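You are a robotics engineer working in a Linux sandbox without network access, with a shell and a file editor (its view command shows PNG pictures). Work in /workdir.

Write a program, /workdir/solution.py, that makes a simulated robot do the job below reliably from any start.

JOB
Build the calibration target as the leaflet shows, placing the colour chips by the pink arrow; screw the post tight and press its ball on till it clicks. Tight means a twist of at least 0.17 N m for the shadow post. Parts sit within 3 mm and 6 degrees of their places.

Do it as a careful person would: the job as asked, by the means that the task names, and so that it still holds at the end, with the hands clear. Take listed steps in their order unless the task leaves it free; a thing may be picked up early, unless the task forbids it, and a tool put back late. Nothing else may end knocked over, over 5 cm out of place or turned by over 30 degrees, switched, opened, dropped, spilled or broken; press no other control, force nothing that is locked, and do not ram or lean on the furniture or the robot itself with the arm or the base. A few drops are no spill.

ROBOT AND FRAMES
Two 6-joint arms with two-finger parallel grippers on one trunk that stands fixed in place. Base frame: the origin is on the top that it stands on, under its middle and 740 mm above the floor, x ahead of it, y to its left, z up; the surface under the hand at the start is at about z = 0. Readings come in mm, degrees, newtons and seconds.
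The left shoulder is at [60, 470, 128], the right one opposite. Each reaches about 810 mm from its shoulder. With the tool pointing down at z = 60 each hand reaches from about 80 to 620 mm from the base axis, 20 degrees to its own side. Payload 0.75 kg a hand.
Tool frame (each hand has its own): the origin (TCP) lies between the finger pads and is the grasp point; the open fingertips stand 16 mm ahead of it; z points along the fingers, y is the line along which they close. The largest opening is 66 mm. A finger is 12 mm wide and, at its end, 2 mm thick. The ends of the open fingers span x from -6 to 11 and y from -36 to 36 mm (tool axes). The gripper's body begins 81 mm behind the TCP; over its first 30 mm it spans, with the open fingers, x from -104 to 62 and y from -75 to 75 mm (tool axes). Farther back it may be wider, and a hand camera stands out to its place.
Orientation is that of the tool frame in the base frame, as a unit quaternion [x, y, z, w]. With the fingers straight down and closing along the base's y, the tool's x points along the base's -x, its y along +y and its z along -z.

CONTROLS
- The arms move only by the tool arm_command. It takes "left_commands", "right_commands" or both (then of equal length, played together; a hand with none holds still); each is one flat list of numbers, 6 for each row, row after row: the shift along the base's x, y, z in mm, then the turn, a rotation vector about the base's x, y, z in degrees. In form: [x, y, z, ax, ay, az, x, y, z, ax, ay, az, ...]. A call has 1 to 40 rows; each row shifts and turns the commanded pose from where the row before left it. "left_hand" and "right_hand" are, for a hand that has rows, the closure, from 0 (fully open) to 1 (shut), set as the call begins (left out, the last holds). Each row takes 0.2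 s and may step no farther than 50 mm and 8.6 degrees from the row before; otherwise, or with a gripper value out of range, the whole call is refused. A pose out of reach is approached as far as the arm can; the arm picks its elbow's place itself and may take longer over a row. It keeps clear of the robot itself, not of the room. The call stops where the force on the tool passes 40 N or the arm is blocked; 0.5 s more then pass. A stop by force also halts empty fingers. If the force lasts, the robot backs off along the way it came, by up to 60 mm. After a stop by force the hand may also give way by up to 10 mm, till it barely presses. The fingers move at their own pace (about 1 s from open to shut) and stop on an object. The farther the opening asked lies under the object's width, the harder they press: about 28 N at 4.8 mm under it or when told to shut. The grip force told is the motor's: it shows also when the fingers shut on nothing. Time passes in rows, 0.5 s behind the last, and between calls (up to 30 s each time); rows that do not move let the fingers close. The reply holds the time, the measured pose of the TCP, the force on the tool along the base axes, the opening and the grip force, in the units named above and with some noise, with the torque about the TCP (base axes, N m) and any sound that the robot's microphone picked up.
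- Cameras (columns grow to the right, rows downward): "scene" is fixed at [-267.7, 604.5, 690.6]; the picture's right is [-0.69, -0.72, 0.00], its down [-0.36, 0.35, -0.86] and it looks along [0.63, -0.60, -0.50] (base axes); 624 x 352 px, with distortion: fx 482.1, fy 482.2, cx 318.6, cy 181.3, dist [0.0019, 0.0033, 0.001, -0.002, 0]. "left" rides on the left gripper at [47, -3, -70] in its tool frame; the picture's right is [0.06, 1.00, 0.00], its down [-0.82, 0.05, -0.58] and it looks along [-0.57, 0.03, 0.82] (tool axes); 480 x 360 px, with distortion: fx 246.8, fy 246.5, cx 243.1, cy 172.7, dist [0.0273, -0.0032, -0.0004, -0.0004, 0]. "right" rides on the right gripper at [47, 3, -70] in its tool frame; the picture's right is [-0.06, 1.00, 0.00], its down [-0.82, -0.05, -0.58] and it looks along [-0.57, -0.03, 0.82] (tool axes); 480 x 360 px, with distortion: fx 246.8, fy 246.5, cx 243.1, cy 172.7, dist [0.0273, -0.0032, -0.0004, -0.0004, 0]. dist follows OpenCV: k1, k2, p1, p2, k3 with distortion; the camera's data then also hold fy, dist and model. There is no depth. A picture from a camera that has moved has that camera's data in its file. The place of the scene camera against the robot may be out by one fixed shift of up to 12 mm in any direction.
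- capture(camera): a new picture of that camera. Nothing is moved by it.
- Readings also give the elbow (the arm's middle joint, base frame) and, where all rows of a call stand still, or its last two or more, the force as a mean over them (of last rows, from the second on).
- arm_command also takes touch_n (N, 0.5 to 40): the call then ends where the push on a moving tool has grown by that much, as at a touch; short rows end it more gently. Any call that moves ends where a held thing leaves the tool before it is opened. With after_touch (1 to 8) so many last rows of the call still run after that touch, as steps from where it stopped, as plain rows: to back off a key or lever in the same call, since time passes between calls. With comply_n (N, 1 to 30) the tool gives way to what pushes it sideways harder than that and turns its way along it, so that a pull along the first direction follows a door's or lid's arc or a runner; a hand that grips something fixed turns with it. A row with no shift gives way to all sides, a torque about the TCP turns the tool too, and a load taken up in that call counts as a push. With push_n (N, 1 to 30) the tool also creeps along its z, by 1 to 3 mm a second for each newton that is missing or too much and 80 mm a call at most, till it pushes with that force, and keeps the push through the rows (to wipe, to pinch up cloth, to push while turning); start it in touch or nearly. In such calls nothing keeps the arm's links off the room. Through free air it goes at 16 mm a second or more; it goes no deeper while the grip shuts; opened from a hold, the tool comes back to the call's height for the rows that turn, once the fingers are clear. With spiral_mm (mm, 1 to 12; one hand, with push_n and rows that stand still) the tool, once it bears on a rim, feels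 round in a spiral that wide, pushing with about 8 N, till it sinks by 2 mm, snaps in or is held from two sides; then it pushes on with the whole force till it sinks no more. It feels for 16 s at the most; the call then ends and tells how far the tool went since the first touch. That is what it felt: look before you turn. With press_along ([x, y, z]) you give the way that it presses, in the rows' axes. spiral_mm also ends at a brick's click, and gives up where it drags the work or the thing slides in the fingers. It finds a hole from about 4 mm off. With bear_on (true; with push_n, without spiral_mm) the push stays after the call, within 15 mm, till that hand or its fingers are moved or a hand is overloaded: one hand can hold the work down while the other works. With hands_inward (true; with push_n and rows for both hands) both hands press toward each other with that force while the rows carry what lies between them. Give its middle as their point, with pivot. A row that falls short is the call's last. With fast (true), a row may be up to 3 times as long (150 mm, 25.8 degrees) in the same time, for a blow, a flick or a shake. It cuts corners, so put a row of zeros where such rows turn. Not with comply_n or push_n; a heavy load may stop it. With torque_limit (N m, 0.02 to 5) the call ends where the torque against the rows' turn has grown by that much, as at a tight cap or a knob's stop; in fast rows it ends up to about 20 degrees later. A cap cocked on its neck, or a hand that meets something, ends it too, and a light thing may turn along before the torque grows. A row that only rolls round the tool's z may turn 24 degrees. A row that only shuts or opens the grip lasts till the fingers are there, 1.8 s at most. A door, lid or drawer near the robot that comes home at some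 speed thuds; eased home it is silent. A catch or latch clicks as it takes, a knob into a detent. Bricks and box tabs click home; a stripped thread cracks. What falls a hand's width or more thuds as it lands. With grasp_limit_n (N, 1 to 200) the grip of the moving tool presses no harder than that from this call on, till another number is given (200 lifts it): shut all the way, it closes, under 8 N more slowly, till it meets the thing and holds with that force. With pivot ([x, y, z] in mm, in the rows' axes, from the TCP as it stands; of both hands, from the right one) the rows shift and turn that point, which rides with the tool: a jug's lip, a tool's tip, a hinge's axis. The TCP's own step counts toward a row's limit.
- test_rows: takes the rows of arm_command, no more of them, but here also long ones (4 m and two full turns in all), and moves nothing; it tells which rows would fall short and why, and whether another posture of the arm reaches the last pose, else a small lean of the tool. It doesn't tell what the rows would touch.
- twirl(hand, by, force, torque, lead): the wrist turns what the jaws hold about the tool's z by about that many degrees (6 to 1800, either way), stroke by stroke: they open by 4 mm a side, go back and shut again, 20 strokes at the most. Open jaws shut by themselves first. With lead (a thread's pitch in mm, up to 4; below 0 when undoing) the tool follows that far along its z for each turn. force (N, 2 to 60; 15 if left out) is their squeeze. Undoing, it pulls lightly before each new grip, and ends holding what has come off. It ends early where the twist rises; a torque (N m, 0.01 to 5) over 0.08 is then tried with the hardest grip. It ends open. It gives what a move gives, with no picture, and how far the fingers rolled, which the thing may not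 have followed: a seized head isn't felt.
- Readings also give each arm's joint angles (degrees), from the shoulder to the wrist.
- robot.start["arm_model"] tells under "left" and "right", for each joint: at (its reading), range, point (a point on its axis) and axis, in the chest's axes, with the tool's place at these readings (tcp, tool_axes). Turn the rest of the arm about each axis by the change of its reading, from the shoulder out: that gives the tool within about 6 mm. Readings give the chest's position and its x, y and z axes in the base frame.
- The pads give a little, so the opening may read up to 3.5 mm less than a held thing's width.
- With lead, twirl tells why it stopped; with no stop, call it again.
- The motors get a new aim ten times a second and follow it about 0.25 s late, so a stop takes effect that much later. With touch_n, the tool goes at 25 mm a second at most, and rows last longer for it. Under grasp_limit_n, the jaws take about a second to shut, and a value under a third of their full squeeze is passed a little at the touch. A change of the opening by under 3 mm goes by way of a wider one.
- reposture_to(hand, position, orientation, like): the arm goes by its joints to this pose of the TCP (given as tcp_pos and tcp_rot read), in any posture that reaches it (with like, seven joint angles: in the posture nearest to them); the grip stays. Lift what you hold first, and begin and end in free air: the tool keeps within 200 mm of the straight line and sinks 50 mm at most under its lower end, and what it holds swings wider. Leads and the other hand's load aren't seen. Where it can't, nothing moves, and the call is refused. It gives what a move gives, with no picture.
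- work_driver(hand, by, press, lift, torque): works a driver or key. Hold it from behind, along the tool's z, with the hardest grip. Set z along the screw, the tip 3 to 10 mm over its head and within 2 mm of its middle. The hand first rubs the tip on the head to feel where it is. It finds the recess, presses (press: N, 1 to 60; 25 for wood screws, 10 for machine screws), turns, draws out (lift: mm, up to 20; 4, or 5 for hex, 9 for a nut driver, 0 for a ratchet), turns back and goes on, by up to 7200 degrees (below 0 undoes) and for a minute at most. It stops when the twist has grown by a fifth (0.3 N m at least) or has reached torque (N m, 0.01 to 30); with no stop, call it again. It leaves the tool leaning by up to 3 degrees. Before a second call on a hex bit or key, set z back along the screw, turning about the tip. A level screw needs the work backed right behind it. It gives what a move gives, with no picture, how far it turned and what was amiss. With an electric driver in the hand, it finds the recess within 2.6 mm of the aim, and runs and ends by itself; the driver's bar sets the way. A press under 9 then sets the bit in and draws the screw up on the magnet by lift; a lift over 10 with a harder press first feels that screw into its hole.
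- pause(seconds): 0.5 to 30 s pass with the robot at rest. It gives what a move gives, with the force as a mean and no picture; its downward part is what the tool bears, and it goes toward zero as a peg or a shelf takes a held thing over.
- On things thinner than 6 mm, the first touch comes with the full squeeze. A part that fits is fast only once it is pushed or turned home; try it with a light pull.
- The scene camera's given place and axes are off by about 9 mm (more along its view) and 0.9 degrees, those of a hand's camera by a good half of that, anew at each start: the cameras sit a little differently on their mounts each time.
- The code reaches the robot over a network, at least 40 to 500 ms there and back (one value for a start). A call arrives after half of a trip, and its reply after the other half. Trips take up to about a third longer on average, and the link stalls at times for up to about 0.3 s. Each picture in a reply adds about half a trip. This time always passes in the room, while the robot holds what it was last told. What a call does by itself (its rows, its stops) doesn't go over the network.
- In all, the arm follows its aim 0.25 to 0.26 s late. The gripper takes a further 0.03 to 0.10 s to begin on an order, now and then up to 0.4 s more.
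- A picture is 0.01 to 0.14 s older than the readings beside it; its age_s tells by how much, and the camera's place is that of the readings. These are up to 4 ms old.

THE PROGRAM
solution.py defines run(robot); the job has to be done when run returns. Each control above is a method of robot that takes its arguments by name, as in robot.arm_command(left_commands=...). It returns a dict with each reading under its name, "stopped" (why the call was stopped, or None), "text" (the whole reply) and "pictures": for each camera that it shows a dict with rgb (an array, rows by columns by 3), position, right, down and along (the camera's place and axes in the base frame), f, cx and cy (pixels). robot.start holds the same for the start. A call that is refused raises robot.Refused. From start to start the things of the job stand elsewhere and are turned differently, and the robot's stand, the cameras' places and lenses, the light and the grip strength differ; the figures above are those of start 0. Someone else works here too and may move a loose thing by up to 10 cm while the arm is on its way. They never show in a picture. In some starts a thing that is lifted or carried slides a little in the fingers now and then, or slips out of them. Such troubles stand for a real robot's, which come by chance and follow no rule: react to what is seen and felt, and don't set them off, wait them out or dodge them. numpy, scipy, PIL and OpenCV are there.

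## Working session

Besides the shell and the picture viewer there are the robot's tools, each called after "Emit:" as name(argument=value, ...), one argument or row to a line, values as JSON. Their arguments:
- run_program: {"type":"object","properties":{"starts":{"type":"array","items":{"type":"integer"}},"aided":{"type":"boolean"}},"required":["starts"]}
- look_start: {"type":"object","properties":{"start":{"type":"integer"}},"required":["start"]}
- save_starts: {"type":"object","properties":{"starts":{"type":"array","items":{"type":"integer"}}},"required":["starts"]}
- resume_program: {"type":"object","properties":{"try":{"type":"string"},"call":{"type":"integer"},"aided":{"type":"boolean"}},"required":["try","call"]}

Start 0 reads:
t: 0.0
left_tcp_pos: [396.2, 468.5, 296.1]
left_tcp_rot: [0.0, 1.0, 0.001, -0.01]
left_force: [-0.3, -0.1, 1.1]
left_ft_torque: [-0.01, -0.03, 0.01]
left_finger_gap: 65.9
left_grip_force: 0.2
left_joint angles: [0.3, -2.2, 0.0, 79.5, -0.1, 103.9, 0.3]
left_elbow: [108.2, 469.8, 430.2]
right_tcp_pos: [264.9, -392.3, 303.8]
right_tcp_rot: [0.0, 1.0, -0.004, -0.008]
right_force: [0.9, 0.3, 0.4]
right_ft_torque: [0.03, -0.03, -0.02]
right_finger_gap: 65.9
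right_grip_force: 0.0
right_joint angles: [20.8, -24.0, 0.0, 99.1, 0.0, 105.9, 20.7]
right_elbow: [-3.1, -494.0, 426.1]
chest position: [0.1, 0.1, 127.9]
chest axes: [[1.0, 0.0004, 0.0], [-0.0004, 1.0, 0.0], [0.0, 0.0, 1.0]]
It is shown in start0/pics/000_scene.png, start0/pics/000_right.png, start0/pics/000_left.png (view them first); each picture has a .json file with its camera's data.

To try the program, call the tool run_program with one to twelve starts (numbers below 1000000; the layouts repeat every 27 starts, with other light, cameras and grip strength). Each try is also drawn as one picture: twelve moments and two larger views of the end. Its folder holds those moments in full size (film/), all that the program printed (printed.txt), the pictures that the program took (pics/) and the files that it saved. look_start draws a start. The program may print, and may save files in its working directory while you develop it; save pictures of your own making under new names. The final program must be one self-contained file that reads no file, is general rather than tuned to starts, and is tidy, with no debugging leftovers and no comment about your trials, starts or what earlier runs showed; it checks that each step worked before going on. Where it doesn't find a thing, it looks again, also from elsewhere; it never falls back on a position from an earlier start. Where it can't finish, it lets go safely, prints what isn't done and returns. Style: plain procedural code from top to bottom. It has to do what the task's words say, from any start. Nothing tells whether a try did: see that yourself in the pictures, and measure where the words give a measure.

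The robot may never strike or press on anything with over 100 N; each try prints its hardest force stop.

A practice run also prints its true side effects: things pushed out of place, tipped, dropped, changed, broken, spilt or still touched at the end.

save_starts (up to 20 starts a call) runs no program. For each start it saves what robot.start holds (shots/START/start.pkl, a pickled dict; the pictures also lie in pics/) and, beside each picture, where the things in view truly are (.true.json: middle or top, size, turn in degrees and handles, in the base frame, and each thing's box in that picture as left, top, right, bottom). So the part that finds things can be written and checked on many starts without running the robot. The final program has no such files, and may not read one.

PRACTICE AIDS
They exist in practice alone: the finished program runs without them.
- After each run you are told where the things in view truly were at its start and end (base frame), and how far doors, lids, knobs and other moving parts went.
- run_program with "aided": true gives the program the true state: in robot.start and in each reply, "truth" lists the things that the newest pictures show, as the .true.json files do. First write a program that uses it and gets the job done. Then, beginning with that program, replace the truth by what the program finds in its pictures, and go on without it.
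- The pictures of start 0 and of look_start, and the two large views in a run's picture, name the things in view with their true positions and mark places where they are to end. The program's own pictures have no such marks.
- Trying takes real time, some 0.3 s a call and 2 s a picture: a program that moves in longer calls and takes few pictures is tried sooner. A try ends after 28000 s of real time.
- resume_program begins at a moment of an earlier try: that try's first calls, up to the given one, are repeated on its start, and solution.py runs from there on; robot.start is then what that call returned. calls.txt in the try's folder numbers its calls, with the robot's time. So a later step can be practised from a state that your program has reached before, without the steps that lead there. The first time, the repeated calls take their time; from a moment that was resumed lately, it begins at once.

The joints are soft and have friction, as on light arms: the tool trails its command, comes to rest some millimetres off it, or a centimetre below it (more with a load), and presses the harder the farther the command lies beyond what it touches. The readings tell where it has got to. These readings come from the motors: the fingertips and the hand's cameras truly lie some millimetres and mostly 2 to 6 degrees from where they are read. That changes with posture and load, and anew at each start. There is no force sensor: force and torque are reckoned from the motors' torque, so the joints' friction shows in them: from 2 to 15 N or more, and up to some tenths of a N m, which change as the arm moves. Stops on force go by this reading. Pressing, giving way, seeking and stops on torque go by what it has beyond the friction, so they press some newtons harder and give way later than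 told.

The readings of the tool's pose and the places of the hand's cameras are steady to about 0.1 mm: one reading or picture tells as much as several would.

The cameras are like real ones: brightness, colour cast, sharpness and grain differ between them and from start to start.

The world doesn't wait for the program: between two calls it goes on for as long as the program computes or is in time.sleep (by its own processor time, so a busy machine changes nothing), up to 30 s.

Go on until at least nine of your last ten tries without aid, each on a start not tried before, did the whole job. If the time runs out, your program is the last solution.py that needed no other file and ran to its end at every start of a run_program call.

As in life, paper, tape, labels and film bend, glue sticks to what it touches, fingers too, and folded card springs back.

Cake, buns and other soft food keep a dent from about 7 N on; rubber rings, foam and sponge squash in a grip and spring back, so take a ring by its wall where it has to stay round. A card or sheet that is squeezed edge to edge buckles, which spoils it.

```bash
cd /workdir; ls -laR . | head -50; cat start0/pics/*.json; nproc; free -g; python3 -V
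```

```text
.:
total 16
drwxr-xr-x  4 agent agent 4096 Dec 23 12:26 .
drwxr-xr-x 22 root  root  4096 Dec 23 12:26 ..
drwxr-xr-x  2 agent agent 4096 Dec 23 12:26 pics
drwxr-xr-x  3 agent agent 4096 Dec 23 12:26 start0

./pics:
total 8
drwxr-xr-x 2 agent agent 4096 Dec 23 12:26 .
drwxr-xr-x 4 agent agent 4096 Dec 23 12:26 ..

./start0:
total 12
drwxr-xr-x 3 agent agent 4096 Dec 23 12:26 .
drwxr-xr-x 4 agent agent 4096 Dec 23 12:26 ..
drwxr-xr-x 2 agent agent 4096 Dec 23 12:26 pics

./start0/pics:
total 720
drwxr-xr-x 2 agent agent   4096 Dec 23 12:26 .
drwxr-xr-x 3 agent agent   4096 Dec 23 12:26 ..
-rw-r--r-- 1 agent agent    273 Jan  1  1970 000_left.json
-rw-r--r-- 1 agent agent 208897 Jan  1  1970 000_left.png
-rw-r--r-- 1 agent agent    276 Jan  1  1970 000_right.json
-rw-r--r-- 1 agent agent 212564 Jan  1  1970 000_right.png
-rw-r--r-- 1 agent agent    271 Jan  1  1970 000_scene.json
-rw-r--r-- 1 agent agent 290442 Jan  1  1970 000_scene.png
{"position": [350.0, 465.5, 367.8], "right": [-0.0607, 0.9982, 0.0008], "down": [0.8282, 0.05, 0.5583], "along": [0.5572, 0.0346, -0.8297], "f": 246.8, "cx": 243.1, "cy": 172.7, "fy": 246.5, "dist": [0.0273, -0.0032, -0.0004, -0.0004, 0], "model": "radial", "age_s": 0.129}{"position": [218.4, -389.0, 375.2], "right": [0.0593, 0.9982, -0.0089], "down": [0.8252, -0.044, 0.563], "along": [0.5616, -0.0407, -0.8264], "f": 246.8, "cx": 243.1, "cy": 172.7, "fy": 246.5, "dist": [0.0273, -0.0032, -0.0004, -0.0004, 0], "model": "radial", "age_s": 0.117}{"position": [-267.7, 604.5, 690.6], "right": [-0.6887, -0.725, 0.0], "down": [-0.3647, 0.3464, -0.8643], "along": [0.6266, -0.5952, -0.503], "f": 482.1, "cx": 318.6, "cy": 181.3, "fy": 482.2, "dist": [0.0019, 0.0033, 0.001, -0.002, 0], "model": "radial", "age_s": 0.116}2
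               total        used        free      shared  buff/cache   available
Mem:               3           0           3           0           0           3
Swap:              0           0           0
Python 3.13.15
```

View /workdir/start0/pics/000_scene.png

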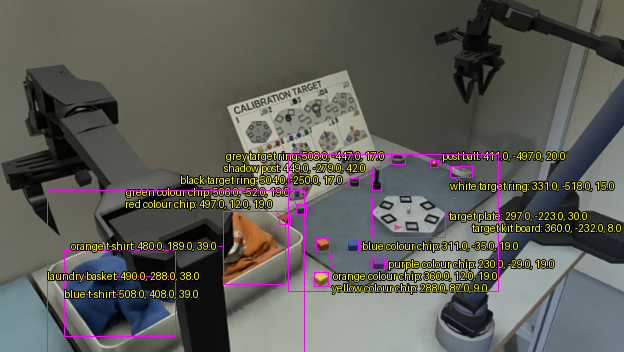

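View /workdir/start0/pics/000_right.png

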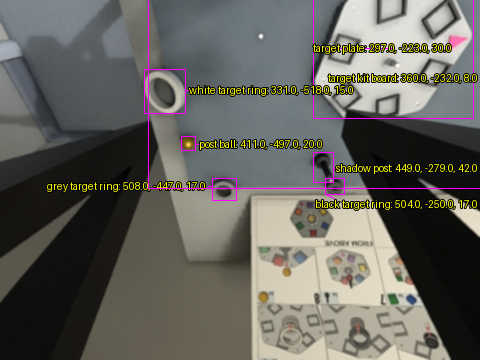

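View /workdir/start0/pics/000_left.png

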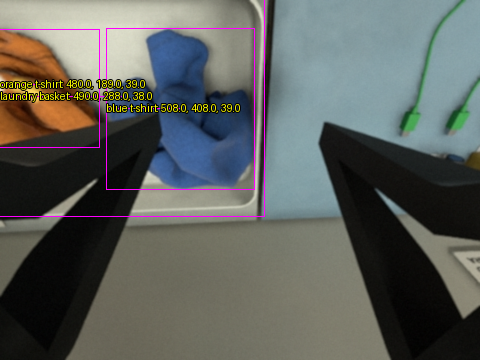

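Emit:
save_starts(
  starts=[0,1,2,3,4,5,6,7,8,9,10,11,12,13,14,15,16,17,18,19],
)

```text
shots/0: start.pkl, pics/000_scene.true.json, pics/000_right.true.json, pics/000_left.true.json
shots/1: start.pkl, pics/000_scene.true.json, pics/000_right.true.json, pics/000_left.true.json
shots/2: start.pkl, pics/000_scene.true.json, pics/000_right.true.json, pics/000_left.true.json
shots/3: start.pkl, pics/000_scene.true.json, pics/000_right.true.json, pics/000_left.true.json
shots/4: start.pkl, pics/000_scene.true.json, pics/000_right.true.json, pics/000_left.true.json
shots/5: start.pkl, pics/000_scene.true.json, pics/000_right.true.json, pics/000_left.true.json
shots/6: start.pkl, pics/000_scene.true.json, pics/000_right.true.json, pics/000_left.true.json
shots/7: start.pkl, pics/000_scene.true.json, pics/000_right.true.json, pics/000_left.true.json
shots/8: start.pkl, pics/000_scene.true.json, pics/000_right.true.json, pics/000_left.true.json
shots/9: start.pkl, pics/000_scene.true.json, pics/000_right.true.json, pics/000_left.true.json
shots/10: start.pkl, pics/000_scene.true.json, pics/000_right.true.json, pics/000_left.true.json
shots/11: start.pkl, pics/000_scene.true.json, pics/000_right.true.json, pics/000_left.true.json
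shots/12: start.pkl, pics/000_scene.true.json, pics/000_right.true.json, pics/000_left.true.json
shots/13: start.pkl, pics/000_scene.true.json, pics/000_right.true.json, pics/000_left.true.json
shots/14: start.pkl, pics/000_scene.true.json, pics/000_right.true.json, pics/000_left.true.json
shots/15: start.pkl, pics/000_scene.true.json, pics/000_right.true.json, pics/000_left.true.json
shots/16: start.pkl, pics/000_scene.true.json, pics/000_right.true.json, pics/000_left.true.json
shots/17: start.pkl, pics/000_scene.true.json, pics/000_right.true.json, pics/000_left.true.json
shots/18: start.pkl, pics/000_scene.true.json, pics/000_right.true.json, pics/000_left.true.json
shots/19: start.pkl, pics/000_scene.true.json, pics/000_right.true.json, pics/000_left.true.json
```

Emit:
save_starts(
  starts=[20,21,22,23,24,25,26,27,28,29],
)

```text
shots/20: start.pkl, pics/000_scene.true.json, pics/000_right.true.json, pics/000_left.true.json
shots/21: start.pkl, pics/000_scene.true.json, pics/000_right.true.json, pics/000_left.true.json
shots/22: start.pkl, pics/000_scene.true.json, pics/000_right.true.json, pics/000_left.true.json
shots/23: start.pkl, pics/000_scene.true.json, pics/000_right.true.json, pics/000_left.true.json
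shots/24: start.pkl, pics/000_scene.true.json, pics/000_right.true.json, pics/000_left.true.json
shots/25: start.pkl, pics/000_scene.true.json, pics/000_right.true.json, pics/000_left.true.json
shots/26: start.pkl, pics/000_scene.true.json, pics/000_right.true.json, pics/000_left.true.json
shots/27: start.pkl, pics/000_scene.true.json, pics/000_right.true.json, pics/000_left.true.json
shots/28: start.pkl, pics/000_scene.true.json, pics/000_right.true.json, pics/000_left.true.json
shots/29: start.pkl, pics/000_scene.true.json, pics/000_right.true.json, pics/000_left.true.json
```

```bash
cd /workdir; ls shots/0 shots/0/pics; cat shots/0/pics/000_scene.true.json; echo; python3 -c "
import pickle
d=pickle.load(open('shots/0/start.pkl','rb'))
for k,v in d.items():
    if k=='pictures':
        for c,p in v.items(): print(c,{a:(b.shape if hasattr(b,'shape') else b) for a,b in p.items()})
    else: print(k,v)
"; pip list 2>/dev/null
```

```text
shots/0:
pics
start.pkl

shots/0/pics:
000_left.json
000_left.png
000_left.true.json
000_right.json
000_right.png
000_right.true.json
000_scene.json
000_scene.png
000_scene.true.json
{"time_s": 0.0, "things": [{"name": "target plate", "centre": [297.0, -223.0, 30.0], "size": [180.0, 159.0, 40.0], "yaw": 165.0, "tilt": 0, "foot_top_z": [10.0, 50.0], "box": [372, 195, 445, 237]}, {"name": "black target ring", "centre": [504.0, -250.0, 17.0], "size": [28.0, 28.0, 13.0], "yaw": -76.0, "tilt": 0, "foot_top_z": [10.0, 23.0], "box": [349, 178, 359, 187]}, {"name": "grey target ring", "centre": [508.0, -447.0, 17.0], "size": [43.0, 43.0, 13.0], "yaw": 27.0, "tilt": 0, "foot_top_z": [10.0, 23.0], "box": [391, 154, 405, 164]}, {"name": "white target ring", "centre": [331.0, -518.0, 15.0], "size": [58.0, 58.0, 13.0], "yaw": -75.0, "tilt": 18, "foot_top_z":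 [-2.0, 32.0], "box": [450, 166, 472, 177]}, {"name": "red colour chip", "centre": [497.0, 12.0, 19.0], "size": [22.0, 22.0, 17.0], "yaw": 124.0, "tilt": 0, "foot_top_z": [10.0, 27.0], "box": [279, 215, 290, 224]}, {"name": "orange colour chip", "centre": [360.0, 12.0, 19.0], "size": [22.0, 22.0, 17.0], "yaw": -104.0, "tilt": 0, "foot_top_z": [10.0, 27.0], "box": [316, 238, 329, 251]}, {"name": "yellow colour chip", "centre": [288.0, 87.0, 9.0], "size": [22.0, 22.0, 17.0], "yaw": -3.0, "tilt": 0, "foot_top_z": [0.0, 17.0], "box": [314, 272, 328, 286]}, {"name": "green colour chip", "centre": [506.0, -52.0, 19.0], "size": [22.0, 22.0, 17.0], "yaw": -122.0, "tilt": 0, "foot_top_z": [10.0, 27.0], "box": [296, 204, 306, 214]}, {"name": "blue colour chip", "centre": [311.0, -35.0, 19.0], "size": [22.0, 22.0, 17.0], "yaw": 51.0, "tilt": 0, "foot_top_z": [10.0, 27.0], "box": [347, 239, 358, 251]}, {"name": "purple colour chip", "centre": [230.0, -29.0, 19.0], "size": [22.0, 22.0, 17.0], "yaw": -130.0, "tilt": 0, "foot_top_z": [10.0, 27.0], "box": [372, 257, 384, 269]}, {"name": "shadow post", "centre": [449.0, -279.0, 42.0], "size": [25.0, 25.0, 63.0], "yaw": -164.0, "tilt": 0, "foot_top_z": [10.0, 73.0], "box": [372, 167, 381, 190]}, {"name": "post ball", "centre": [411.0, -497.0, 20.0], "size": [22.0, 22.0, 20.0], "yaw": -66.0, "tilt": 0, "foot_top_z": [10.0, 30.0], "box": [430, 160, 438, 167]}, {"name": "blue t-shirt", "centre": [508.0, 408.0, 39.0], "corners": [[385.0, 391.0, 9.0], [479.0, 294.0, 7.0], [594.0, 460.0, 66.0], [510.0, 503.0, 39.0]], "top_z": 108.0, "own_corners": [[569.0, 434.0, 5.0], [518.0, 386.0, 5.0], [401.0, 419.0, 5.0], [484.0, 448.0, 5.0]], "lies_open": 0.17, "neck": [492.0, 429.0, 82.0], "box": [64, 250, 175, 336]}, {"name": "laundry basket", "centre":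 [490.0, 288.0, 38.0], "size": [290.0, 440.0, 75.0], "yaw": -180.0, "tilt": 0, "foot_top_z": [0.0, 75.0], "box": [47, 190, 304, 365]}, {"name": "target kit board", "centre": [360.0, -232.0, 8.0], "size": [560.0, 300.0, 16.0], "yaw": -90.0, "tilt": 0, "foot_top_z": [0.0, 16.0], "box": [288, 154, 498, 291]}, {"name": "orange t-shirt", "centre": [480.0, 189.0, 39.0], "corners": [[395.0, 228.0, 14.0], [412.0, 80.0, 8.0], [580.0, 161.0, 10.0], [543.0, 291.0, 12.0]], "top_z": 132.0, "own_corners": [[475.0, 108.0, 6.0], [457.0, 184.0, 5.0], [578.0, 206.0, 5.0], [407.0, 128.0, 7.0]], "lies_open": 0.17, "neck": [533.0, 281.0, 6.0], "box": [223, 211, 285, 284]}]}
stopped None
text t: 0.0
left_tcp_pos: [396.2, 468.5, 296.1]
left_tcp_rot: [0.0, 1.0, 0.001, -0.01]
left_force: [-0.3, -0.1, 1.1]
left_ft_torque: [-0.01, -0.03, 0.01]
left_finger_gap: 65.9
left_grip_force: 0.2
left_joint angles: [0.3, -2.2, 0.0, 79.5, -0.1, 103.9, 0.3]
left_elbow: [108.2, 469.8, 430.2]
right_tcp_pos: [264.9, -392.3, 303.8]
right_tcp_rot: [0.0, 1.0, -0.004, -0.008]
right_force: [0.9, 0.3, 0.4]
right_ft_torque: [0.03, -0.03, -0.02]
right_finger_gap: 65.9
right_grip_force: 0.0
right_joint angles: [20.8, -24.0, 0.0, 99.1, 0.0, 105.9, 20.7]
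right_elbow: [-3.1, -494.0, 426.1]
chest position: [0.1, 0.1, 127.9]
chest axes: [[1.0, 0.0004, 0.0], [-0.0004, 1.0, 0.0], [0.0, 0.0, 1.0]]
t 0.0
left_tcp_pos [396.2, 468.5, 296.1]
left_tcp_rot [0.0, 1.0, 0.001, -0.01]
left_force [-0.3, -0.1, 1.1]
left_ft_torque [-0.01, -0.03, 0.01]
left_finger_gap 65.9
left_grip_force 0.2
left_joint angles [0.3, -2.2, 0.0, 79.5, -0.1, 103.9, 0.3]
left_elbow [108.2, 469.8, 430.2]
right_tcp_pos [264.9, -392.3, 303.8]
right_tcp_rot [0.0, 1.0, -0.004, -0.008]
right_force [0.9, 0.3, 0.4]
right_ft_torque [0.03, -0.03, -0.02]
right_finger_gap 65.9
right_grip_force 0.0
right_joint angles [20.8, -24.0, 0.0, 99.1, 0.0, 105.9, 20.7]
right_elbow [-3.1, -494.0, 426.1]
chest position [0.1, 0.1, 127.9]
chest axes [[1.0, 0.0004, 0.0], [-0.0004, 1.0, 0.0], [0.0, 0.0, 1.0]]
scene {'position': (3,), 'right': (3,), 'down': (3,), 'along': (3,), 'f': 482.1, 'cx': 318.6, 'cy': 181.3, 'fy': 482.2, 'dist': (5,), 'model': 'radial', 'age_s': 0.116, 'rgb': (352, 624, 3)}
right {'position': (3,), 'right': (3,), 'down': (3,), 'along': (3,), 'f': 246.8, 'cx': 243.1, 'cy': 172.7, 'fy': 246.5, 'dist': (5,), 'model': 'radial', 'age_s': 0.117, 'rgb': (360, 480, 3)}
left {'position': (3,), 'right': (3,), 'down': (3,), 'along': (3,), 'f': 246.8, 'cx': 243.1, 'cy': 172.7, 'fy': 246.5, 'dist': (5,), 'model': 'radial', 'age_s': 0.129, 'rgb': (360, 480, 3)}
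arm_model {'left': {'at': [0.32, -2.21, 0.0, 79.52, -0.08, 103.92, 0.28], 'range': [[-175.0, 175.0], [-104.0, 70.0], [0.0, 0.0], [2.0, 178.0], [-175.0, 175.0], [-105.0, 126.0], [-175.0, 175.0]], 'point': [[60.0, 470.0, -48.0], [60.0, 470.0, 0.0], [60.0, 470.0, 0.0], [108.0, 469.7, 302.1], [303.1, 468.6, 346.0], [400.6, 468.1, 368.0], [398.4, 468.2, 263.3]], 'axis': [[0.0, 0.0, -1.0], [0.0056, 1.0, 0.0], [0.0, 0.0, 0.0], [0.0056, 1.0, 0.0], [-0.9756, 0.0055, -0.2196], [0.0053, 1.0, 0.0013], [0.0215, -0.0014, 0.9998]], 'slides': [False, False, False, False, False, False, False], 'tcp': [396.4, 468.4, 168.3], 'tool_axes': [[-0.9998, -0.0004, 0.0207], [-0.0004, 1.0, 0.0014], [-0.0207, 0.0014, -0.9998]]}, 'right': {'at': [20.77, -24.01, 0.0, 99.08, -0.03, 105.93, 20.71], 'range': [[-175.0, 175.0], [-104.0, 70.0], [0.0, 0.0], [2.0, 178.0], [-175.0, 175.0], [-105.0, 126.0], [-175.0, 175.0]], 'point': [[60.0, -470.0, -48.0], [60.0, -470.0, 0.0], [60.0, -470.0, 0.0], [-3.3, -494.0, 298.3], [177.4, -425.5, 349.8], [267.8, -391.2, 375.6], [266.1, -391.9, 270.9]], 'axis': [[0.0, 0.0, 1.0], [-0.3545, 0.935, 0.0], [0.0, 0.0, 0.0], [-0.3545, 0.935, 0.0], [0.9035, 0.3426, 0.2576], [-0.3544, 0.9351, -0.0005], [-0.0161, -0.0067, -0.9998]], 'slides': [False, False, False, False, False, False, False], 'tcp': [264.6, -392.6, 175.9], 'tool_axes': [[-0.9999, 0.0, 0.0153], [-0.0001, 1.0, -0.0067], [-0.0153, -0.0067, -0.9999]]}}
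```

```bash
cd /workdir; python3 -c "
import importlib
for m in ['numpy','scipy','cv2','PIL','torch','sklearn','matplotlib','numba','skimage']:
    try: print(m, importlib.import_module(m).__version__)
    except Exception as e: print(m,'no')
"
which gcc g++ cc
mkdir -p dev; cat > dev/mont.py <<'E'
import pickle,sys,numpy as np
from PIL import Image,ImageDraw
def mont(starts,cam,out,cols=3,scale=1):
    ims=[]
    for s in starts:
        d=pickle.load(open(f'shots/{s}/start.pkl','rb'))
        im=Image.fromarray(d['pictures'][cam]['rgb']); ImageDraw.Draw(im).text((3,3),str(s),fill=(255,255,0)); ims.append(im)
    w,h=ims[0].size
    M=Image.new('RGB',(w*cols,h*((len(ims)+cols-1)//cols)))
    for i,im in enumerate(ims): M.paste(im,((i%cols)*w,(i//cols)*h))
    M.save(out)
mont(range(0,9),'scene','dev/m0.png');mont(range(9,18),'scene','dev/m1.png');mont(range(18,27),'scene','dev/m2.png')
E
python3 dev/mont.py
```

```text
numpy 2.3.5
scipy 1.16.1
cv2 4.12.0
PIL 12.3.0
torch no
sklearn no
matplotlib no
numba no
skimage nowhich: no gcc in (/usr/local/sbin:/usr/local/bin:/usr/sbin:/usr/bin:/sbin:/bin)
which: no g++ in (/usr/local/sbin:/usr/local/bin:/usr/sbin:/usr/bin:/sbin:/bin)
which: no cc in (/usr/local/sbin:/usr/local/bin:/usr/sbin:/usr/bin:/sbin:/bin)
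```

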